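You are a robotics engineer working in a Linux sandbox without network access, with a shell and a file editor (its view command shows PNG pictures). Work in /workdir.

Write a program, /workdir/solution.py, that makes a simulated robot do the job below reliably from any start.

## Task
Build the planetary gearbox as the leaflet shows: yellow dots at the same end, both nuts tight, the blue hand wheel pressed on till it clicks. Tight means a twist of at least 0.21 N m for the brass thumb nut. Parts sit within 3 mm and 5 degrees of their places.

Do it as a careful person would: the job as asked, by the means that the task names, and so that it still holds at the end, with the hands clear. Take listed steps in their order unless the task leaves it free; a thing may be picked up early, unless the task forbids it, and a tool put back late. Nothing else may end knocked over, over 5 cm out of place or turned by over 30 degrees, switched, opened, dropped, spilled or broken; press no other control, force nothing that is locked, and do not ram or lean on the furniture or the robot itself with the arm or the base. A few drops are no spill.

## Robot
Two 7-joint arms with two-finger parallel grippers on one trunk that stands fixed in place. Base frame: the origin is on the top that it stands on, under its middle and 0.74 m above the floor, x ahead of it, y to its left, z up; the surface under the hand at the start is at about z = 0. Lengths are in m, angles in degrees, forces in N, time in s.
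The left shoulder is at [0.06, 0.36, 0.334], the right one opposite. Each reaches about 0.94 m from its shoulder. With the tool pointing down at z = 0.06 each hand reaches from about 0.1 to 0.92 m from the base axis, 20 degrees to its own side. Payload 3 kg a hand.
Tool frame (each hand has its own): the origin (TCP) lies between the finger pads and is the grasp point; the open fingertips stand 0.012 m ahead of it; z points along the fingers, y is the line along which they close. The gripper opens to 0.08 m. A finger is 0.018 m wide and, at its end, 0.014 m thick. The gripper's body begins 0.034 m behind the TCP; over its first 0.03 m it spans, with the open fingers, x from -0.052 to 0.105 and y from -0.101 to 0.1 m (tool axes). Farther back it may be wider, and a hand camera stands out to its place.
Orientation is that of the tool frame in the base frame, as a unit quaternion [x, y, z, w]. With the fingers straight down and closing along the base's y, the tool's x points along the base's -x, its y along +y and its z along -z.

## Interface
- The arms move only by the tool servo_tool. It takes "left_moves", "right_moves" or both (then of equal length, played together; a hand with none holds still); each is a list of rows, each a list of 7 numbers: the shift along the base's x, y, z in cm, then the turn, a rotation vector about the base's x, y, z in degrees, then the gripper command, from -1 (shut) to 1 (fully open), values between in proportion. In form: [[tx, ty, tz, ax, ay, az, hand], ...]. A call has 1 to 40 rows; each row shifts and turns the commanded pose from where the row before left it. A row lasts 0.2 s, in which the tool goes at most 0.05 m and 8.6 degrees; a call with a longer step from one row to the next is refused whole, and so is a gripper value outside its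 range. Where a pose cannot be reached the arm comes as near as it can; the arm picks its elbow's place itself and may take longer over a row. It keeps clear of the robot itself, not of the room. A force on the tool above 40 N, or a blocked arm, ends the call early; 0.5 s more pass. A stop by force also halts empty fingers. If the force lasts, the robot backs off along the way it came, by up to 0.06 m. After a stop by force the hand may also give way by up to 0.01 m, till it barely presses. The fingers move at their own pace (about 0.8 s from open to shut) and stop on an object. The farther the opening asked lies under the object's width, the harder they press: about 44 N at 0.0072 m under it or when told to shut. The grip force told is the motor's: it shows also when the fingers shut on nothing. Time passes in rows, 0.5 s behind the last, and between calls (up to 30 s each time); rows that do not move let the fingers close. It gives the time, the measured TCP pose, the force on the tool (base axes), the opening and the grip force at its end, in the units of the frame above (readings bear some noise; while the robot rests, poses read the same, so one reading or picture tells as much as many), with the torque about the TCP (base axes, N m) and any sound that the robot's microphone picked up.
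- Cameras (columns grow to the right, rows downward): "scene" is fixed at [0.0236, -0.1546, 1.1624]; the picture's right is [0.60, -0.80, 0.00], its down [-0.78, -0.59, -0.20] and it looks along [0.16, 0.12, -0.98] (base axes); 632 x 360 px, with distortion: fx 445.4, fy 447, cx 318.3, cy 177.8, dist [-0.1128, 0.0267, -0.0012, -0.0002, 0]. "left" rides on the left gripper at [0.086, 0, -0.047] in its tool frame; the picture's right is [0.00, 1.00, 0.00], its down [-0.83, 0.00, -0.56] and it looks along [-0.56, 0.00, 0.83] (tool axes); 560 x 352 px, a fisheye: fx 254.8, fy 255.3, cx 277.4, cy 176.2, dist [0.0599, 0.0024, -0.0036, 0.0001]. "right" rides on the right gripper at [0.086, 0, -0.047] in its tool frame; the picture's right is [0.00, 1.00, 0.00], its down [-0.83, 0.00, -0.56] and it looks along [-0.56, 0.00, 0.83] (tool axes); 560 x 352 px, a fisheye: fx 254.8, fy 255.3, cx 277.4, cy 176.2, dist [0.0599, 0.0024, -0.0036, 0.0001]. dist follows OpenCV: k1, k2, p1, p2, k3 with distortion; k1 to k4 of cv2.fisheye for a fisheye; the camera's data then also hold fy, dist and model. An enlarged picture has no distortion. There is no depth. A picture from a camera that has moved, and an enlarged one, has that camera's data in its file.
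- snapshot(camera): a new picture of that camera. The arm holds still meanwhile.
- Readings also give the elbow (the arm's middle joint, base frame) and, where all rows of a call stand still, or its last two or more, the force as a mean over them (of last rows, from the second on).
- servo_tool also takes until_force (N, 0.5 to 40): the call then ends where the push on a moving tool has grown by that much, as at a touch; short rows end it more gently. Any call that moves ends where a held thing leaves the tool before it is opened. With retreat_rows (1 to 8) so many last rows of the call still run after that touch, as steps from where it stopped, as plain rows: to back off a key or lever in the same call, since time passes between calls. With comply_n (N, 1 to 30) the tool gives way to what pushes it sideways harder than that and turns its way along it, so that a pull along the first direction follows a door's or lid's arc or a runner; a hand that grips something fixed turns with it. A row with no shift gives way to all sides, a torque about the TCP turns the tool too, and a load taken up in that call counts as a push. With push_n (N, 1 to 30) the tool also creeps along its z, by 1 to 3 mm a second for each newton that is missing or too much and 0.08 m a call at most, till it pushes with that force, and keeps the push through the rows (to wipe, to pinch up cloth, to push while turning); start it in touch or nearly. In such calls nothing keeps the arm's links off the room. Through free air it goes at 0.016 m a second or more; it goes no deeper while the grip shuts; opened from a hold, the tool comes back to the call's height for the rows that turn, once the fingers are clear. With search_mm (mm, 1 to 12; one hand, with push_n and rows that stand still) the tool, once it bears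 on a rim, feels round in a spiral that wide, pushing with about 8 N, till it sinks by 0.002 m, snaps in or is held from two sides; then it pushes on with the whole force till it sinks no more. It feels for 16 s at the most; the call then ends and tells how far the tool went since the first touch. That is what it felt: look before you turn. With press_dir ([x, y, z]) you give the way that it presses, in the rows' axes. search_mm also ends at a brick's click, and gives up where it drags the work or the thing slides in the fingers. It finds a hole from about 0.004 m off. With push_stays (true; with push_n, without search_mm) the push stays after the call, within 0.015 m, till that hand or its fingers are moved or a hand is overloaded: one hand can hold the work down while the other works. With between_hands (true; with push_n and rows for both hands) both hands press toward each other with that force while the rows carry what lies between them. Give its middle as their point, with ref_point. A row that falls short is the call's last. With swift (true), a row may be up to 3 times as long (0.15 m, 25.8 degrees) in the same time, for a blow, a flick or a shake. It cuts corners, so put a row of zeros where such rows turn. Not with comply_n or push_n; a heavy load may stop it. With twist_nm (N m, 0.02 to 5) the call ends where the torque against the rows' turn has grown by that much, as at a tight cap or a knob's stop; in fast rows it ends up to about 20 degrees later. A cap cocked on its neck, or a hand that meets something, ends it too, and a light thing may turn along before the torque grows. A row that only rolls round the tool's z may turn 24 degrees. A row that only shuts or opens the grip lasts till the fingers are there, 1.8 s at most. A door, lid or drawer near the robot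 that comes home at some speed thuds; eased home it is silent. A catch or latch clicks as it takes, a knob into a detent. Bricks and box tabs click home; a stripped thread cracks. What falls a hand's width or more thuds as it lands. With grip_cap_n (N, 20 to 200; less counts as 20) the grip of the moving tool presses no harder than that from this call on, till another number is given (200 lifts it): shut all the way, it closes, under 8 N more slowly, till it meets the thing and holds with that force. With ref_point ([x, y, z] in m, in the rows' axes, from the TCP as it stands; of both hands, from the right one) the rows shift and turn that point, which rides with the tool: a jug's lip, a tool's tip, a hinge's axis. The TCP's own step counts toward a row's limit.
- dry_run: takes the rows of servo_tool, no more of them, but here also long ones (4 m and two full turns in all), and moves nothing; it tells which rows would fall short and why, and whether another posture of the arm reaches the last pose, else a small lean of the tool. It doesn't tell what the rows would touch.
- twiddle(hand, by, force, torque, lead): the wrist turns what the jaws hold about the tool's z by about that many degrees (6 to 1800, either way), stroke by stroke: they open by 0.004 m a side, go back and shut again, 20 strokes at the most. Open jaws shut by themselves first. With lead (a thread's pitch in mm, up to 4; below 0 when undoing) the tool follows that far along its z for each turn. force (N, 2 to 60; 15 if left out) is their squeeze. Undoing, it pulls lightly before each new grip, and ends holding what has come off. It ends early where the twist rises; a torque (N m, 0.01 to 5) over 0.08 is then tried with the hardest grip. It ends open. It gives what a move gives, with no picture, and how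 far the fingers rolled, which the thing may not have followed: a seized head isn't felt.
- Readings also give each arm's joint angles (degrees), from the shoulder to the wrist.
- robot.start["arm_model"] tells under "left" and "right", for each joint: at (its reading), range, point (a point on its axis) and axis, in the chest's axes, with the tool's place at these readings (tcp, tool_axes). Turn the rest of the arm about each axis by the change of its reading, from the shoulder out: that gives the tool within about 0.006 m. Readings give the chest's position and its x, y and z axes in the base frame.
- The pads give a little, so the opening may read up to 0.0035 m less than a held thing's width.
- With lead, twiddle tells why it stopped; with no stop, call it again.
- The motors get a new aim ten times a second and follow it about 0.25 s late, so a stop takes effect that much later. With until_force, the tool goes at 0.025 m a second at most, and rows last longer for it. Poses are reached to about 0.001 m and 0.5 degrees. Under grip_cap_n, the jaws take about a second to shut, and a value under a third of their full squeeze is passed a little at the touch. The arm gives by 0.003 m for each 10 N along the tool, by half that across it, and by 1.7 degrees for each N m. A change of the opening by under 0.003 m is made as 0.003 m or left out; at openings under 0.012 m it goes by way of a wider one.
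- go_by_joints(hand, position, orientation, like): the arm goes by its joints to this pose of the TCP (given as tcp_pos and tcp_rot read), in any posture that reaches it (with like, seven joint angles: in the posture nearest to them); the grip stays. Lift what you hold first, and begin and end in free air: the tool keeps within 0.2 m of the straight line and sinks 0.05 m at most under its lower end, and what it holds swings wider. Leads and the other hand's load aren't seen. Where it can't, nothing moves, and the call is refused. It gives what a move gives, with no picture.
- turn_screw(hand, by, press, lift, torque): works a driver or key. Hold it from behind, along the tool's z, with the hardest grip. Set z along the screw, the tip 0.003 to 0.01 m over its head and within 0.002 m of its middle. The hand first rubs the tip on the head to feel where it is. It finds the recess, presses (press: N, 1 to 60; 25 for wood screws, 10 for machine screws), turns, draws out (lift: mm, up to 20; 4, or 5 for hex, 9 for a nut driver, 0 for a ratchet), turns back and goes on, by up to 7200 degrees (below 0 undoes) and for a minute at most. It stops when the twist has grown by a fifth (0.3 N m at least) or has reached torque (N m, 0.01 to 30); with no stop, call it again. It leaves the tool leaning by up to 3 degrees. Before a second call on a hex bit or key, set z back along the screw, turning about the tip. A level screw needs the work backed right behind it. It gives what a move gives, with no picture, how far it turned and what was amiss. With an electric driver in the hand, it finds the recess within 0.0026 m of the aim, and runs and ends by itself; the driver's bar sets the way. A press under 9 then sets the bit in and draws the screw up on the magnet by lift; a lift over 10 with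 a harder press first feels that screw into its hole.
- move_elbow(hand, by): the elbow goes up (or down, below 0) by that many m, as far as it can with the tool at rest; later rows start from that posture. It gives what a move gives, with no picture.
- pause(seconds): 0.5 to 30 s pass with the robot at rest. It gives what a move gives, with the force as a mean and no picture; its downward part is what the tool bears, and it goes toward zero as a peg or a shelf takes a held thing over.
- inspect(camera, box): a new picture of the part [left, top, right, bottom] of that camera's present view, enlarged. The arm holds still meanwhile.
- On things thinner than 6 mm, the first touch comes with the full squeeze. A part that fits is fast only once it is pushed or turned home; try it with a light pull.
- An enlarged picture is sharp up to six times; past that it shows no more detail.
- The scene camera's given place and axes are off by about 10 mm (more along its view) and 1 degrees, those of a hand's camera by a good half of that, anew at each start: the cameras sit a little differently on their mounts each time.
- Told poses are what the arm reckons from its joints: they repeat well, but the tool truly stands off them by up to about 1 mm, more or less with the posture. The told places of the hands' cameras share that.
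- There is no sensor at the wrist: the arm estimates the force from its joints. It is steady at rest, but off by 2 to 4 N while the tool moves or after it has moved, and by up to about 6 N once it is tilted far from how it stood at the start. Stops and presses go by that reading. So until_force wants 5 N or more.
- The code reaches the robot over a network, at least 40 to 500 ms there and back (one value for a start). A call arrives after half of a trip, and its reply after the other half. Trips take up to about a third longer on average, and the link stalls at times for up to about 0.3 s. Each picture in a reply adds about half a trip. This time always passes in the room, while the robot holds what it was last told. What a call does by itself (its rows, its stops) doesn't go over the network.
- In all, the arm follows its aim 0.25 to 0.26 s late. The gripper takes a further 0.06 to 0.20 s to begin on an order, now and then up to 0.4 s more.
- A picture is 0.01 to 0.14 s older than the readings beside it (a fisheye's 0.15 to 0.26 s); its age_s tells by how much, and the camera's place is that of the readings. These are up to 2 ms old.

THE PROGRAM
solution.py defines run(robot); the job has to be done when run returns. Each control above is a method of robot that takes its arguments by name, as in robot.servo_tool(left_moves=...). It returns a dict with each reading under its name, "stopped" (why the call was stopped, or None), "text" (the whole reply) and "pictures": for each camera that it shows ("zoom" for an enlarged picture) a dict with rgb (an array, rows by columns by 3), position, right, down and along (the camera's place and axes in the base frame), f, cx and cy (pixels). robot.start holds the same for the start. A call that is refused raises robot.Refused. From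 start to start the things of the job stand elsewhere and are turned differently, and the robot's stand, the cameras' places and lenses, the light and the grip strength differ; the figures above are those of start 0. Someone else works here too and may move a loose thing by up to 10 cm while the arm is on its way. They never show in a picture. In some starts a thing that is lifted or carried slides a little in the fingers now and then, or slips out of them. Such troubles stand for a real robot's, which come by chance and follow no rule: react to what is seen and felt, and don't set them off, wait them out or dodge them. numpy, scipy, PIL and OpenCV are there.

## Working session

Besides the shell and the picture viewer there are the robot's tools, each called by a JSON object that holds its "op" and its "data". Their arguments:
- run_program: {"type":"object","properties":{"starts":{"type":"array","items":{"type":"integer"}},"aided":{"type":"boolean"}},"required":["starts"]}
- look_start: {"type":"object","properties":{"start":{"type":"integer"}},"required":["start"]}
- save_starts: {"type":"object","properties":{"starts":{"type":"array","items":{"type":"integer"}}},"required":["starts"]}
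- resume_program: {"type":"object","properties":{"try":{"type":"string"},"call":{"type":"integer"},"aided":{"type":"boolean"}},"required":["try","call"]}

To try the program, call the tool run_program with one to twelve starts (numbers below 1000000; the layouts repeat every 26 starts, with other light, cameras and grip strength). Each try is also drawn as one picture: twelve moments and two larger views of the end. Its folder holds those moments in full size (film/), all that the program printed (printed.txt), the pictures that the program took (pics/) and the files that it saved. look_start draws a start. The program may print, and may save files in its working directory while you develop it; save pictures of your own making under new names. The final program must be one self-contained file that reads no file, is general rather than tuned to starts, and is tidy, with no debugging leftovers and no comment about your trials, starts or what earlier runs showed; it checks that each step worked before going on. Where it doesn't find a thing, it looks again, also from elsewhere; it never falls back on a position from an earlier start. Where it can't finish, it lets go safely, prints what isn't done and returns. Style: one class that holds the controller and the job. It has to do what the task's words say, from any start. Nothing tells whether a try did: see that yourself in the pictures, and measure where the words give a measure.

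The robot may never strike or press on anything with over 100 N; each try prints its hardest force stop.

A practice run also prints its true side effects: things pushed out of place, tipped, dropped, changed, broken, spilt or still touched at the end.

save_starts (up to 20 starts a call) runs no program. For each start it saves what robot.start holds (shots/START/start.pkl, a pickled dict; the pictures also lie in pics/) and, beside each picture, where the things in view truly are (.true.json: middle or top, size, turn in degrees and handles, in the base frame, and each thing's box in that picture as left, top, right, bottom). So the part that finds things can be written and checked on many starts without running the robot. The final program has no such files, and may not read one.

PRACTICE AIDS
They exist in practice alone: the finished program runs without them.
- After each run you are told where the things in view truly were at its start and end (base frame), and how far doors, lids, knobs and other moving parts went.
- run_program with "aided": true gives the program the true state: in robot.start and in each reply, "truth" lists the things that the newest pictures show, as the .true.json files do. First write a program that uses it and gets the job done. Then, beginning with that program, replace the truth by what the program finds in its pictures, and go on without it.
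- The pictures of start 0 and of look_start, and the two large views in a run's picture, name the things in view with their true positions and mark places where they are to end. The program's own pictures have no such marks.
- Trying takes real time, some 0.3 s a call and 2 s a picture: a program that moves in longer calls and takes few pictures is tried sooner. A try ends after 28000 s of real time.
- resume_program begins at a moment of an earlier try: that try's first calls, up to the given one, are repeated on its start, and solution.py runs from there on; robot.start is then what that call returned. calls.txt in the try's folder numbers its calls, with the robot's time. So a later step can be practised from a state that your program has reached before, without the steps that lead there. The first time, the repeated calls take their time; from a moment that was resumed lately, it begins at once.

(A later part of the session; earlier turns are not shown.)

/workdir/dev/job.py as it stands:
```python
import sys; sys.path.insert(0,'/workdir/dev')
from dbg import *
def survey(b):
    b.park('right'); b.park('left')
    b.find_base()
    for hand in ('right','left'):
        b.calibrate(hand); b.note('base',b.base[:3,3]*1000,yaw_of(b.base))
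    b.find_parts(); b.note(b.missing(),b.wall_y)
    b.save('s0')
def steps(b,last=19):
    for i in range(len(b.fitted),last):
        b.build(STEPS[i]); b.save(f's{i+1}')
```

```bash
cd /workdir; ls; ls runs | tail -20; wc -l src/*.py; cat dev/driver.py; cat dev/dbg.py
```

```text
dev
pics
runs
shots
solution.py
src
src_bak_038
src_bak_048
src_bak_056
start0
052_start76
052_start79
053_start65
054_start76
055_start0
056_start100
056_start102
056_start81
056_start86
056_start93
056_start95
056_start96
056_start97
056_start99
057_start81
057_start86
057_start95
057_start96
057_start97
057_start99
   334 src/a_head.py
   406 src/b_motion.py
   175 src/c_vision.py
   330 src/d_survey.py
   143 src/e_plan.py
   416 src/f_handle.py
   124 src/g_rescue.py
   100 src/h_job.py
  2028 total
import os; os.environ['OMP_NUM_THREADS']='1'; os.environ['OPENBLAS_NUM_THREADS']='1'
import sys; sys.path.insert(0,'/workdir/dev')
from job import *
def run(robot):
    b=D(robot); b.limit=7000; b.work()
import sys,time,pickle,os; sys.path.insert(0,'/workdir/dev')
from gb import *
np.set_printoptions(precision=2,suppress=True,linewidth=200)
class Counting:
    def __init__(s,r,n=0): s._r=r; s.n=n; s.start=r.start; s.Refused=r.Refused
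    def __getattr__(s,k):
        f=getattr(s._r,k)
        def g(*a,**kw):
            try: r=f(*a,**kw)
            except s.Refused as e:
                print('REFUSED',k,np.round(kw.get('like',[]),0),str(e)[:200],file=s.log,flush=True); raise
            s.n+=1; s.last=r
            return r
        return g
STATE=('last_seen','arms','loose','fitted','base','seen','bare','wall_y','wall_x')
class D(GearboxBuilder):
    quiet=False
    def __init__(s,robot,state=None):
        S=pickle.load(open(state,'rb')) if state else None
        r=Counting(robot,S['n'] if S else 0)
        if S: r.start=S['start']
        super().__init__(r); s.first=r.start; s.log=r.log=open('log.txt','w'); s.t0=time.time()
        if S:
            for k in S['keys']: setattr(s,k,S['keys'][k])
            s.now=robot.start; s.map_clutter(); s.dropped=S.get('dropped',False)
            for a in s.arms.values(): a.__dict__.setdefault('pivot',np.zeros(3))
    def note(s,*w):
        t=' '.join(str(np.round(x,2) if isinstance(x,(float,np.floating)) else x) for x in w)
        if time.time()-s.t0>getattr(s,'limit',3300) and not getattr(s,'over',0): s.over=1; raise Stuck('dev time limit')
        print(f"[{s.robot.n} {s.now['time_s']:.0f}s {time.time()-s.t0:.0f}r]",t,file=s.log,flush=True)
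    def save(s,name):
        first={k:v for k,v in s.first.items() if k!='truth'}
        pickle.dump(dict(n=s.robot.n,dropped=s.dropped,start=first,keys={k:getattr(s,k) for k in STATE}),open(name+'.pkl','wb')); s.note('saved',name,round(time.time()-s.t0))
    def survey(s):
        if s.base is None: super().survey(); s.note('survey',s.missing(),s.wall_y,s.base[:2,3]*1000,yaw_of(s.base)); s.save('s0')
    def build(s,step):
        i=[k for k,x in enumerate(STEPS) if x is step][0]
        if i<len(s.fitted): return
        if i>=getattr(s,'last',99): raise Stuck('dev stop')
        super().build(step); s.save(f's{i+1}')
    def look(s,*a,**k):
        v=super().look(*a,**k); v.n=s.robot.n; v.fits=[]; s.lasthand=v.hand
        pickle.dump(dict(vars(v),rgb=v.rgb.astype(np.uint8),mount=s.arms[v.hand].mount),open(f'view{v.n:03d}.pkl','wb'))
        return v
    def refine(s,view,kind,pose,spread,prior=None,blockers=(),**k):
        f=super().refine(view,kind,pose,spread,prior,blockers,**k)
        view.fits=[x for x in view.fits if x[0]!=kind]+[(kind,f.pose,blockers)]
        im=np.ascontiguousarray(np.clip(view.rgb*min(2.5,200/np.percentile(view.rgb,97)),0,255).astype(np.uint8)[...,::-1])
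        for kd,p,bl in view.fits:
            for q in s.project(view,carry(p,s.visible_edges(view,kd,p,bl)[:,:3])): cv2.circle(im,tuple((q*16).round().astype(int).tolist()),14,(255,0,255) if kd=='base' else (0,255,0),-1,cv2.LINE_AA,4)
        cv2.putText(im,str(view.n),(4,22),0,.8,(255,255,255),2)
        cv2.imwrite(f'fit{view.n:03d}.jpg',im)
        return f
    def take_reply(s,hand,reply):
        if reply['stopped']: s.note('  stop:',reply['stopped'][:95])
        for k in reply:
            if 'sound' in k or 'hear' in k: s.note('  SOUND',k,reply[k])
        T=reply.get('truth') or []; T=T['things'] if isinstance(T,dict) else T
        known=s.__dict__.setdefault('known',[])
        for t in T:
            c=np.array(t.get('centre',[9,9,9]))
            if c[0]>5 or min(np.hypot(*(c[:2]-np.array(reply[h+'_tcp_pos'][:2]))) for h in HANDS)<.02 and c[2]>.035: continue
            if s.base is not None and np.hypot(*(c[:2]-s.base[:2,3]))<.08 and 'base' not in t['name']: continue
            if not any(n==t['name'] and length(c-p)<.006 for n,p in known):
                known.append((t['name'],c))
                if s.robot.n>14 and getattr(s,'watch',0): s.note('  TRUTH new',t['name'],c*1000,t.get('size'),'tcp',np.array(reply[hand+'_tcp_pos'])*1000)
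        s.watch=1
        return super().take_reply(hand,reply)
    def things(s):
        T=s.now.get('truth') or []; return T['things'] if isinstance(T,dict) else T
    def measure_load(s,hand):
        load=s.arms[hand].load; held=s.tool(hand)@load.pose
        for t in s.things():
            c=np.array(t.get('centre',[9,9,9]))
            if load.kind in t['name'] and length(c-held[:3,3])<.06: s.note('  true load',(c-held[:3,3])@s.tool(hand)[:3,:3]*1000,np.array(t.get('size'))*1000,{k:v for k,v in t.items() if k not in('name','centre','size','box','handles')})
        return super().measure_load(hand)
    def tighten(s,hand,room):
        def nut():
            return [(t.get('yaw'),round(t['centre'][2]*1000,1)) for t in s.things() if 'nut' in t['name'] and 'centre' in t and length(np.array(t['centre'])-s.tool(hand)[:3,3])<.03]
        a=nut(); r=super().tighten(hand,room); s.note('  true nut',a,nut(),'room',room); return r
```

```bash
cd /workdir; cat src/f_handle.py
```

```text
    # ------------------------------------------------------------ taking and setting down

    def set_opening(self, hand, opening):
        self.arms[hand].opening = opening
        self.servo(hand, self.still(hand, 1))

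    def grips_part(self, hand, kind):
        width = self.now[hand + '_width'] / MM
        return width > 6 if PARTS[kind].fallen else -3.6 < width - PARTS[kind].grip[0] < 1

    def rise(self, hand, height):
        """Takes the tool straight up to a height."""
        arm = self.arms[hand]
        return self.move(hand, raised(arm.aim, max(height - arm.aim[2, 3], 0.0)), 0.1, rest=1)

    def push(self, hand, force, seconds):
        """Pushes straight down, giving way sideways."""
        rows = self.still(hand, int(np.clip(seconds / 0.2, 2, 35)))
        if not self.servo(hand, rows, push_n=force, press_dir=[0, 0, -1], comply_n=5):
            self.arms[hand].aim = raised(self.tool(hand), -GIVE * max(self.now[hand + '_force'][2], 0.0))

    def let_go(self, hand, opening, height):
        """Eases any push, opens the fingers and takes them straight up to a height."""
        arm, tool = self.arms[hand], self.tool(hand)
        eased = raised(arm.aim, max(tool[2, 3] - arm.aim[2, 3], 0.0))
        rows = self.rows(hand, eased) + self.still(hand, 1)
        arm.load, arm.opening = None, opening
        self.servo(hand, rows + self.still(hand, 2))
        self.rise(hand, height)
        arm.aim = self.tool(hand)

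    def look_closely(self, hand, part):
        """Measures a loose part from the hand over it, and tells whether it is there."""
        size = PARTS[part.kind]
        view = self.look(hand, middle_of(part), size.radius + 0.025)
        yaws = np.zeros(1) if self.is_round(part.kind) else np.arange(-8, 9, 2.0)
        blockers = [self.columns(without=part)]
        fit = self.search([view], part.kind, part.pose @ upright([0, 0, 0], yaws), 0.015, 0.6 * MM, blockers)
        there = fit.score > 0.3
        if not size.fallen:
            spread = (0.005, 0.005, 0.0003, 0.2, 0.2, 4 if len(yaws) > 1 else 0.01)
            fit = self.refine(view, part.kind, fit.pose, spread, blockers=blockers)
            there, fit.pose = fit.support > 0.4, on_table(fit.pose)
        self.note('close', part.kind, (fit.pose - part.pose)[:3, 3] * 1000, getattr(fit, 'support', None) or getattr(fit, 'score', 0))
        if there:
            part.pose = fit.pose
        return there

    def pick(self, plan):
        """Takes a part up from the table, if it is there and the hand gets at it."""
        hand, part, arm = plan.hand, plan.part, self.arms[plan.hand]
        opening = self.wide_opening(part.kind)
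        self.park(self.other(hand))
        if not self.travel(hand, plan.joints):
            return
        self.set_opening(hand, opening)
        if not self.look_closely(hand, part):
            self.forget(part)
            self.last_seen = [part.pose[:3, 3]]
            return
        tool = part.pose @ plan.grip
        if min(self.hand_gap(hand, tool[None], opening, self.columns(without=part))) < 0.5 * MM or not self.can_reach(hand, tool):
            return
        stopped = self.move(hand, raised(tool, 0.03), 0.1) or self.move(hand, tool, 0.025, until_force=9)
        self.note('at grip', (self.tool(hand) - tool)[:3, 3] * 1000, stopped)
        if length((self.tool(hand) - tool)[:3, 3]) > 2 * MM:
            self.refused.append((hand, plan.joints))
            self.rise(hand, tool[2, 3] + OVER_TABLE)
            return
        self.set_opening(hand, 0.0)
        self.note('gripped', self.now[hand + '_width'] * 1000, self.now[hand + '_grasp_force'], self.now[hand + '_force'])
        if not self.grips_part(hand, part.kind):
            self.let_go(hand, opening, tool[2, 3] + OVER_TABLE)
            return
        held = inverse(self.tool(hand)) @ part.pose
        held[1, 3] = 0
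        arm.load = SimpleNamespace(kind=part.kind, pose=held, detour=plan.detour, slid=False,
                                   source=SimpleNamespace(joints=plan.joints, tool=tool, part=part))
        self.forget(part)
        self.rise(hand, tool[2, 3] + OVER_TABLE)

    def still_holds(self, hand):
        """Whether the part is still in the fingers; if not, the hand opens."""
        arm = self.arms[hand]
        if self.grips_part(hand, arm.load.kind):
            return True
        self.note('LOST', self.now[hand + '_width'])
        print(f'The {arm.load.kind} slipped out of the fingers.')
        self.dropped = True
        self.last_seen = list(np.linspace(self.tool(hand)[:3, 3] * [1, 1, 0], arm.load.source.part.pose[:3, 3], 3))
        self.let_go(hand, self.wide_opening(arm.load.kind), 0.14)
        return False

    def measure_load(self, hand):
        """Measures how the part sits in the fingers, and tells whether it is still about where it was gripped."""
        load = self.arms[hand].load
        held, size = self.tool(hand) @ load.pose, PARTS[load.kind]
        view = self.look(hand, held[:3, 3] + [0, 0, size.height / 2], size.radius + 0.012)
        yaws = np.zeros(1) if self.is_round(load.kind) else np.arange(-12, 13.0)
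        guesses, pads, fits = [raised(held, -drop * MM) for drop in (0, 1.5, 3, 6)], frame([0, 0, 6 * MM]), []
        if size.radius > LARGE:
            guesses += list(self.tool(hand) @ pads @ frame(rotation=turn('y', [-8, -4, 4, 8])) @ inverse(pads) @ load.pose)
        for guess in guesses:
            pose = self.search([view], load.kind, guess @ upright([0, 0, 0], yaws), 0.004, 0.4 * MM).pose
            spread = (0.002, 0.002, 0.001 if fits else 0.0005, 1, 1, 5 if len(yaws) > 1 else 0.01)
            fits.append(self.refine(view, load.kind, pose, spread, prior=guess))
            self.note('in hand', len(fits) - 1, difference(held, fits[-1].pose) * [1000, 1000, 1000, 57, 57, 57], fits[-1].support)
            if size.radius < LARGE and fits[0].support > 0.55 and apart(fits[0].pose, held) < 1.1 * MM:
                break
        best = max(fits, key=lambda fit: fit.support + 0.04 * ((fit is fits[0]) - min(apart(fit.pose, held) / MM, 2) ** 2))
        load.pose = inverse(view.tool) @ best.pose
        return best.support > 0.55 and length((best.pose - held)[:3, 3]) < 2 * MM and tilt_of(inverse(held) @ best.pose) < 2.5

    def set_down(self, hand, down):
        """Sets the held part on the table at a station."""
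        load = self.arms[hand].load
        if not self.travel(hand, down.joints) or not self.still_holds(hand):
            return
        if not self.can_reach(hand, down.tool):
            return
        self.move(hand, raised(down.tool, 0.025), 0.1)
        self.move(hand, raised(down.tool, -0.003), 0.01, until_force=6)
        if self.still_holds(hand):
            self.loose.append(down.part)
            self.let_go(hand, self.wide_opening(load.kind), down.tool[2, 3] + OVER_TABLE)

    # ------------------------------------------------------------ building

    def measure_base(self, hand):
        """Measures the base from the hand over it, and tells whether it is where it was."""
        load = self.arms[hand].load
        view = self.look(hand, self.base[:3, 3] + [0, 0, 0.012], 0.13)
        blockers = [self.columns_of(kind, self.base @ seat) for kind, seat in self.fitted]
        if load:
            blockers.append(self.columns_of(load.kind, view.tool @ load.pose))
        fit = self.refine(view, 'base', self.base, (0.002, 0.002, 0.0005, 0.15, 0.15, 1), blockers=blockers, width=2.5 * MM)
        if fit.support < 0.75:
            pose = self.search([view], 'base', self.base @ upright([0, 0, 0], np.arange(-6, 7.0)), 0.015, 1 * MM, blockers).pose
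            moved = self.refine(view, 'base', pose, (0.003, 0.003, 0.0005, 0.15, 0.15, 2), blockers=blockers, width=2 * MM)
            fit = moved if moved.support > fit.support + 0.1 else fit
        self.note('base', difference(self.base, fit.pose) * [1000, 1000, 1000, 57, 57, 57], fit.support)
        if fit.support > 0.5:
            self.base = on_table(fit.pose)
        return fit.support > 0.5

    def meshing_turn(self, hand):
        """The least turn on the base that brings the gaps of the held ring gear over the teeth of its planets."""
        load, angles = self.arms[hand].load, np.arange(0, 360, 2.0)
        view = self.look(hand, carry(self.tool(hand) @ load.pose, np.array([[0, 0, 0.024]]))[0], 0.06)
        ring = view.tool @ load.pose
        spokes = self.search([view], 'spokes', ring @ upright([0, 0, 0], np.arange(0, 120, 0.5)), 0, 0.4 * MM).pose
        teeth = carry(self.base @ [seat for _, seat in self.fitted[-3:]], (14.6 * heading(angles) + [0, 0, 5]) * MM)
        view = self.look(hand, teeth.mean((0, 1)), 0.06)
        red, green, blue = cv2.split(self.sample(view.rgb, self.project(view, teeth)))
        orange = np.maximum(red - green, 0) / (red + green + blue + 40)
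        phase = np.angle((orange * np.exp(1j * PLANET_TEETH * np.radians(angles))).sum(), deg=True)
        self.note('mesh', phase, yaw_of(inverse(ring) @ spokes), np.angle((orange * np.exp(1j * PLANET_TEETH * np.radians(angles))).sum(1), deg=True))
        return ((phase - RING_TEETH * yaw_of(inverse(ring) @ spokes) + 180) % 360 - 180) / RING_TEETH

    def first_free(self, hand, poses, kind):
        """The number of the first pose at which a hand that holds a part has room, or else of the last."""
        free = np.minimum(*self.hand_gap(hand, poses, self.slack_opening(kind), self.columns())) > 1 * MM
        return np.argmax(free) if free.any() else len(poses) - 1

    def line_up(self, hand, step):
        """Brings the held part just over its place; gives its station there, or None."""
        load = self.arms[hand].load
        if load.slid:
            load.slid = False
            return self.set_down(hand, load.source)
        stations = {} if load.detour else self.seat_stations(hand, step, self.holds(load))
        if not stations:
            down = self.resting_place(hand, step)
            if down is None:
                raise Stuck(f'there is no way to take the {load.kind} to its place')
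            self.set_down(hand, down)
            return None
        station = min(stations.values(), key=lambda station: station.cost)
        self.note('station', station.cost, station.stop * 1000, station.joints.round())
        load.pose = inverse(station.tool) @ self.base @ step.seat
        if not self.travel(hand, station.joints) or self.servo(hand, self.still(hand, 1)) or not self.still_holds(hand):
            return None
        before = self.base
        if not self.measure_load(hand) and self.regrips < 3:
            self.regrips += 1
            load.pose, load.slid = inverse(load.source.tool) @ load.source.part.pose, True
            return None
        if not self.measure_base(hand):
            self.find_base([self.base[:3, 3]])
            return None
        turns = np.zeros(1)
        if 'ring gear' in step.kind:
            least = self.meshing_turn(hand)
            turns = np.array([least, least - np.sign(least) * 360 / RING_TEETH, least / 2, 0])
        tools = self.base @ step.seat @ upright([0, 0, 0], turns) @ inverse(load.pose)
        station.tool = tools[self.first_free(hand, tools, step.kind)]
        self.note('turns', turns, self.first_free(hand, tools, step.kind))
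        if apart(before, self.base) > 3 * MM or not self.can_reach(hand, raised(station.tool, station.stop)):
            return None
        hover = self.tool(hand)[2, 3]
        if self.move(hand, raised(station.tool, step.entry + 0.004), 0.08, rest=2) and self.grips_part(hand, load.kind):
            self.refused.append((hand, station.joints))
            self.rise(hand, hover)
            return None
        return station

    def height_over(self, hand, station):
        return (self.tool(hand) - station.tool)[2, 3]

    def report(self, hand, station, name):
        self.note(name, np.r_[(self.tool(hand) - station.tool)[:3, 3] * 1000, difference(station.tool, self.tool(hand))[3:] * 57.3],
                  self.now[hand + '_force'], self.now[hand + '_wrist_torque'], self.now[hand + '_width'] * 1000)

    def sink(self, hand, step, station, end):
        """Takes a part down till it is under a height over its seat, or sinks no more.

        It is guided onto its pin in a firm stroke of set length, and then pushed lightly.
        """
        arm, before = self.arms[hand], np.inf
        while end < self.height_over(hand, station) < before - 1.5 * MM and self.grips_part(hand, step.kind):
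            before = self.height_over(hand, station)
            if before > step.entry - 4 * MM:
                self.move(hand, raised(arm.aim, step.entry - 7 * MM - before), 0.007, rest=1, until_force=12, comply_n=5)
                arm.aim = self.tool(hand)
            elif station.stop:
                self.move(hand, raised(arm.aim, station.stop - before), 0.015, until_force=15, comply_n=5)
                arm.aim = self.tool(hand)
            else:
                self.push(hand, 6, (before - end) / 0.01 + 1.0)
            self.report(hand, station, 'down')

    def lower(self, hand, step, station):
        """Lets a part down over its pin or posts, and tells whether it went as far as it goes freely.

        A part that stays on top is lifted and set down a little aside. Where a planet meets the
        teeth of its sun, it is lifted off them and turned by a share of a tooth.
        """
        end = station.stop + FREE_END.get(step.kind, 1.3 * MM)
        shares = [0.35, -0.35, 0.18, -0.18, 0.5, -0.5, 0] if step.kind == 'planet gear' else [0]
        for attempt in range(6):
            self.sink(hand, step, station, end)
            height = self.height_over(hand, station)
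            if height <= end or not self.grips_part(hand, step.kind):
                return self.grips_part(hand, step.kind)
            on_top = height > step.entry - 4 * MM
            if PARTS[step.kind].radius > LARGE and not on_top and (attempt > 2 or self.is_round(step.kind)):
                break
            self.move(hand, raised(self.tool(hand), 3 * MM), rest=1)
            if on_top:
                aside = bool(attempt) * (1.3 if self.is_round(step.kind) else 0.8) * MM * heading(144 * attempt)
                self.move(hand, raised(shifted(station.tool, aside), step.entry + 3 * MM), rest=2)
                self.note('aside', attempt)
                continue
            poses = swung(frame(self.tool(hand)[:3, 3], station.tool[:3, :3]), np.array(shares) * 360 / PLANET_TEETH)
            k = self.first_free(hand, poses, step.kind)
            self.move(hand, poses[k], rest=1)
            shares.append(shares.pop(k))
            self.note('turned', shares[-1])
        return False

    def swing(self, hand):
        """The least and the greatest turn about the upright that the hand round a nut has room for."""
        ends, roll = [], self.arms[hand].limits[6]
        for way in (-1, 1):
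            angles, joints, end = way * np.arange(4, 250, 4), self.joints(hand), 0
            poses = swung(self.link_poses(hand, joints)[0, 7], angles, self.arms[hand].pivot)
            gaps = np.minimum(*self.hand_gap(hand, poses, self.slack_opening('thumb nut'), self.columns()))
            for angle, pose, gap in zip(angles, poses, gaps):
                joints = self.follow(hand, joints, pose)
                if (gap < 2 * MM or self.limit_room(hand, joints) < 1 or not roll[0] + 15 < joints[6] < roll[1] - 15
                        or self.agility(hand, joints)[0] < 0.035 or self.arm_gap(hand, joints)[0] < 0.006):
                    break
                end = angle
            ends.append(end)
        spare = max(ends[1] - ends[0] - 264, 0) / 2
        return ends[0] + spare, ends[1] - spare

    def turning(self, hand, pose, angle, pace=23.9):
        """Rows that turn the tool from a pose round a nut; those of a plain roll may be long."""
        arm, rolls = self.arms[hand], pose[2, 2] < -0.999
        count = max(int(np.ceil(abs(angle) / (pace if rolls else min(pace, 8)))), 1)
        axis = -pose[:3, 2] if rolls else np.array([0, 0, 1.0])
        shifts = np.diff(swung(pose, np.linspace(0, angle, count + 1), arm.pivot)[:, :3, 3], axis=0) * (not rolls)
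        return [[*(100 * shift).tolist(), *(axis * angle / count).tolist(), arm.opening / 0.04 - 1] for shift in shifts]

    def tighten(self, hand, room):
        """Turns the gripped nut on slowly, lets it go, and gives the twist that it took.

        The wrist's reading drifts, so the twist is measured as what goes when the fingers open.
        """
        arm = self.arms[hand]
        self.servo(hand, self.turning(hand, arm.aim, -min(room, 48), 4) + self.still(hand, 2))
        gripped, holds = self.now[hand + '_wrist_torque'][2], self.grips_part(hand, 'thumb nut')
        arm.opening = self.slack_opening('thumb nut')
        self.servo(hand, self.still(hand, 3))
        self.note('  twist', gripped, gripped - self.now[hand + '_wrist_torque'][2])
        return holds * (gripped - self.now[hand + '_wrist_torque'][2])

    def screw_down(self, hand, station):
        """Runs a nut down its thread stroke by stroke, and tells whether it took the twist twice running."""
        arm, (low, high) = self.arms[hand], self.swing(hand)
        start, turned, resists, twists = frame(self.tool(hand)[:3, 3], station.tool[:3, :3]), 0.0, False, [0.0]
        needed = 360 * np.clip(self.height_over(hand, station), 0, THREAD) / PITCH
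        self.note('swing', low, high, needed)

        def angle():
            return (yaw_of(self.tool(hand)) - yaw_of(start) - (low + high) / 2 + 180) % 360 - 180 + (low + high) / 2

        while turned < needed + 900 and high - low > 10 and self.grips_part(hand, 'thumb nut'):
            before = angle()
            if resists or turned > needed:
                twists.append(self.tighten(hand, before - low))
                resists = twists[-1] > TIGHT / 2
            else:
                resists = self.servo(hand, self.turning(hand, arm.aim, low - before), twist_nm=0.25)
            turned += max(before - angle(), 5.0)
            if resists or turned < 300: self.report(hand, station, f'stroke {turned:.0f} {self.joints(hand).round()}')
            if min(twists[-2:]) > TIGHT:
                print(f'The nut took twists of {twists[-2]:.2f} and {twists[-1]:.2f} N m.')
                return True
            lower = raised(swung(start, angle(), arm.pivot), -min(turned / 360 * PITCH, start[2, 3] - station.tool[2, 3]))
            arm.opening = self.slack_opening('thumb nut')
            rows = self.still(hand, 1) + self.rows(hand, lower) + self.turning(hand, lower, high - angle()) + self.still(hand, 1)
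            arm.opening = 0.0
            self.servo(hand, rows + self.still(hand, 1))
        return False

    def fasten(self, step):
        """Screws down a nut that sits on its post, till it is felt to be tight and seen to be home."""
        self.start_afresh()
        height = THREAD
        for attempt in range(8):
            station = self.screwing_station(step)
            hand = station.hand
            self.note('screwing', hand, station.cost, station.joints.round())
            self.park(self.other(hand))
            if not self.travel(hand, station.joints):
                continue
            self.set_opening(hand, self.slack_opening(step.kind))
            if not self.measure_base(hand):
                self.find_base([self.base[:3, 3]])
                continue
            station.tool, self.arms[hand].pivot = self.base @ step.seat @ station.grip, inverse(station.grip)[:3, 3]
            if not self.can_reach(hand, station.tool):
                continue
            self.take_again(hand, station, height)
            self.push(hand, 5, 0.6)
            self.report(hand, station, 'on nut')
            tight = self.screw_down(hand, station)
            self.let_go(hand, self.slack_opening(step.kind), station.tool[2, 3] - step.seat[2, 3] + OVER_POSTS)
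            seen = self.seen_over_seat(hand, step)
            if tight and (seen is None or seen < 4 * MM):
                return
            height = max(seen or 0.0, 0.0)
        raise Stuck('a nut does not come tight')

    def press_on(self, hand):
        """Presses the wheel onto its shaft, and tells whether it clicked."""
        for force in (25, 30):
            self.push(hand, force, 1.6)
            self.note('press', self.now[hand + '_force'], self.now.get('heard'))
            if any(sound in str(self.now.get('heard')) for sound in ('snap', 'click')):
                return True
        return False

    def seen_over_seat(self, hand, step):
        """How high over its seat a picture shows a part, or None where it shows none."""
        seat, size = self.base @ step.seat, PARTS[step.kind]
        view = self.look(hand, seat[:3, 3] + [0, 0, size.height / 2], size.radius + 0.03)
        blockers = [self.columns_of('base', self.base)[:6], self.columns()[self.columns()[:, 3] > 0.005]]
        spread = (0.0005, 0.0005, 0.002, 1, 1, 0.01 if self.is_round(step.kind) else 1)
        fit = self.refine(view, step.kind, seat, spread, blockers=blockers)
        if fit.support < 0.65:
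            tilts = [0] if self.is_round(step.kind) else [0, -4, 4, -8, 8]
            for height, tilt in lattice(np.arange(3 * MM, step.entry, 3 * MM), tilts):
                higher = self.refine(view, step.kind, seat @ frame([0, 0, height], turn('y', tilt)), spread, blockers=blockers)
                fit = higher if higher.support > max(fit.support + 0.05, 0.6) else fit
        self.note('seated', difference(seat, fit.pose) * [1000, 1000, 1000, 57, 57, 57], fit.support)
        return (fit.pose - seat)[2, 3] if fit.support > 0.55 else None

    def place(self, hand, step):
        """Puts the held part in its seat, or a nut onto its thread, and tells whether that is done."""
        station = self.line_up(hand, step)
        if station is None:
            return False
        self.report(hand, station, 'above')
        clear = station.tool[2, 3] - step.seat[2, 3] + OVER_POSTS
        for attempt in range(4):
            home = self.lower(hand, step, station)
            height, held = self.height_over(hand, station), self.grips_part(hand, step.kind)
            if held and not home and not attempt and height > (step.entry if PARTS[step.kind].radius < LARGE else 6 * MM):
                self.rise(hand, clear)
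                held = self.arms[hand].load.slid = self.grips_part(hand, step.kind)
                if held:
                    return False
            if home and step.kind == 'hand wheel':
                home = self.press_on(hand)
            self.let_go(hand, self.slack_opening(step.kind), clear)
            seen = self.seen_over_seat(hand, step)
            if seen is None and (home or not held):
                self.dropped, self.last_seen = self.dropped or not home, [self.base[:3, 3]]
                return home
            if seen is not None and seen < 4 * MM + THREAD * (step.kind == 'thumb nut') and (home or step.kind != 'hand wheel'):
                return True
            before = self.base
            self.measure_base(hand)
            station.tool = self.base @ inverse(before) @ station.tool
            self.take_again(hand, station, max(height if seen is None else seen, station.stop))
        raise Stuck(f'the {step.kind} does not go home')

    def take_again(self, hand, station, height):
        """Grips a part that hangs at some height over its seat, from over it."""
        self.move(hand, frame([*station.tool[:2, 3], self.tool(hand)[2, 3]], station.tool[:3, :3]))
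        self.move(hand, raised(station.tool, height), 0.025, until_force=9)
        self.set_opening(hand, 0.0)
```

```bash
cd /workdir; grep -n -A12 "on nut" runs/057_start96/log.txt | head -80; grep -n "twist" runs/057_start96/log.txt | head -60
```

```text
343:[588 1067s 1337r] on nut [-0.    0.29  9.1  -0.07  0.09  0.07] [-1.7, 2.0, 5.8] [-0.04, -0.07, 0.14] 26.7
344-[588 1067s 1337r] swing -162.0 102.0 2304.0
345-[589 1069s 1351r] stroke 162 [  26.   57.   58.   96.  -56.   60. -165.] [ -0.    -0.51   8.4    0.07   0.46 161.88] [-1.6, -2.5, 1.3] [-0.2, -0.28, 0.07] 26.7
346-[593 1082s 1396r]   stop: stopped in row 4 (left hand): the torque grew by the amount asked; the commanded pose is now th
347-[593 1084s 1396r] stroke 488 [ 48.  41.  28.  99. -26.  46.  22.] [  0.3   -0.61   7.7   -0.05  -0.33 -40.02] [0.3, 0.5, 0.5] [-0.21, -0.09, 0.22] 27.0
348-[596 1091s 1418r]   twist -0.1 -0.01
349-[596 1091s 1418r]   true nut [] [] room 264.4
350-[610 1143s 1561r]   stop: stopped in row 3 (left hand): the torque grew by the amount asked; the commanded pose is now th
351-[610 1144s 1561r] stroke 2177 [ 51.  41.  25.  99. -23.  45.  31.] [ -0.6   -0.11   2.7    0.09   0.07 -50.24] [0.2, 1.0, 0.1] [-0.09, -0.32, -0.07] 26.7
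352-[613 1153s 1580r]   twist 0.17 0.15
353-[613 1153s 1580r]   true nut [] [] room 264.17
354-[613 1153s 1580r] stroke 2224 [ 52.  40.  24. 100. -22.  44.  34.] [ -0.1    0.59   0.8    0.07  -0.1  -54.5 ] [-0.1, 0.1, 0.8] [0.06, -0.07, 0.02] 34.2
355-[616 1160s 1594r]   twist 0.13 0.01
--
415:[690 1326s 1960r] on nut [-0.36 -0.93 -0.    0.09  0.07  0.32] [-2.5, 3.7, 5.5] [-0.22, -0.26, 0.1] 26.7
416-[690 1326s 1960r] swing -162.0 102.0 0.0
417-[691 1326s 1967r]   stop: stopped in row 2 (left hand): the torque grew by the amount asked; the commanded pose is now th
418-[691 1328s 1967r] stroke 7 [ 42.  44.  35.  99. -33.  48. -21.] [-0.76 -1.43 -0.8   0.09  0.07  6.91] [-2.1, 0.8, 0.5] [-0.06, 0.01, 0.28] 27.0
419-[694 1336s 1986r]   twist 0.37 0.29
420-[694 1336s 1986r]   true nut [] [] room 263.58
421-[694 1336s 1986r] stroke 55 [ 52.  40.  23. 100. -22.  44.  34.] [ -0.46  -0.83   0.4   -0.26  -0.05 -53.58] [-0.3, 2.2, 1.2] [-0.21, -0.12, 0.08] 33.6
422-[697 1343s 2003r]   twist 0.21 0.12
423-[697 1343s 2003r]   true nut [] [] room 263.58
424-[697 1343s 2003r] stroke 103 [ 52.  41.  24. 100. -22.  45.  34.] [  0.24  -0.93   0.5   -0.24   0.12 -53.48] [-0.7, 0.0, 0.0] [0.07, -0.1, 0.09] 33.6
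425-[700 1350s 2019r]   twist 0.19 -0.06
426-[700 1350s 2019r]   true nut [] [] room 263.35
427-[700 1350s 2019r] stroke 151 [ 52.  40.  24. 100. -22.  44.  34.] [ -0.06  -0.83   0.6   -0.09  -0.07 -53.48] [-0.1, 0.4, -0.5] [-0.13, 0.0, 0.25] 33.6
--
455:[760 1463s 2150r] on nut [ 0.21 -0.21  8.15  0.03 -0.01 -0.15] [-5.3, 2.5, 7.8] [-0.15, -0.07, 0.26] 27.0
456-[760 1463s 2150r] swing -60.0 68.0 2304.0
457-[761 1466s 2157r] stroke 60 [-29.  -9. -10. 172.  30.  58.  14.] [ -2.79  -3.11   7.45 -42.28   0.17  42.35] [-7.4, -2.9, 3.9] [0.02, -0.18, -0.16] 26.7
458-[763 1475s 2174r] stroke 188 [-28.  -9. -12. 172.  30.  58.  14.] [ -2.49  -3.51   7.85 -42.68   0.16  42.63] [-6.6, -3.5, -1.4] [-0.06, -0.25, -0.25] 27.0
459-[767 1490s 2202r]   stop: stopped in row 6 (right hand): the torque grew by the amount asked; the commanded pose is now t
460-[767 1492s 2202r] stroke 355 [ -8.  -4.   4. 166. -12.  62.  -6.] [  0.61   1.99   6.95  20.24   0.01 -20.39] [-3.4, 1.7, 0.9] [-0.22, -0.2, 0.14] 26.4
461-[770 1501s 2219r]   twist 0.16 -0.02
462-[770 1501s 2219r]   true nut [] [] room 128.56
463-[803 1654s 2543r]   twist 0.3 0.11
464-[803 1654s 2543r]   true nut [] [] room 128.71
465-[806 1662s 2559r]   twist 0.24 0.1
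466-[806 1662s 2559r]   true nut [] [] room 129.15
467-[809 1670s 2575r]   twist 0.36 0.16
348:[596 1091s 1418r]   twist -0.1 -0.01
352:[613 1153s 1580r]   twist 0.17 0.15
355:[616 1160s 1594r]   twist 0.13 0.01
359:[621 1170s 1618r]   twist 0.12 0.18
362:[624 1178s 1634r]   twist 0.23 0.15
365:[627 1185s 1650r]   twist 0.16 0.19
368:[630 1192s 1667r]   twist 0.22 0.06
370:[633 1199s 1683r]   twist 0.16 0.08
372:[636 1206s 1699r]   twist 0.23 0.06
374:[639 1213s 1715r]   twist 0.19 0.09
376:[642 1221s 1731r]   twist 0.46 0.27
379:[645 1228s 1747r]   twist 0.16 0.13
382:[648 1235s 1761r]   twist 0.17 0.15
385:[651 1243s 1775r]   twist 0.08 0.08
387:[654 1250s 1789r]   twist 0.22 0.27
390:[657 1257s 1805r]   twist 0.31 0.1
392:[660 1265s 1821r]   twist 0.28 0.18
395:[663 1272s 1835r]   twist 0.23 0.24
398:[666 1279s 1855r]   twist 0.31 0.2
401:[669 1286s 1876r]   twist 0.44 0.32
404:[672 1294s 1894r]   twist 0.3 0.19
407:[675 1301s 1912r]   twist 0.0 0.11
409:[678 1309s 1934r]   twist 0.49 0.23
419:[694 1336s 1986r]   twist 0.37 0.29
422:[697 1343s 2003r]   twist 0.21 0.12
425:[700 1350s 2019r]   twist 0.19 -0.06
428:[703 1358s 2034r]   twist 0.38 0.32
431:[706 1365s 2049r]   twist 0.42 0.34
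461:[770 1501s 2219r]   twist 0.16 -0.02
463:[803 1654s 2543r]   twist 0.3 0.11
465:[806 1662s 2559r]   twist 0.24 0.1
467:[809 1670s 2575r]   twist 0.36 0.16
470:[812 1678s 2591r]   twist 0.47 0.22
473:[815 1686s 2609r]   twist 0.23 0.21
476:[818 1694s 2626r]   twist 0.4 0.28
479:[821 1702s 2644r]   twist 0.31 0.13
482:[824 1710s 2661r]   twist 0.36 0.33
485:[827 1719s 2677r]   twist 0.59 0.37
```

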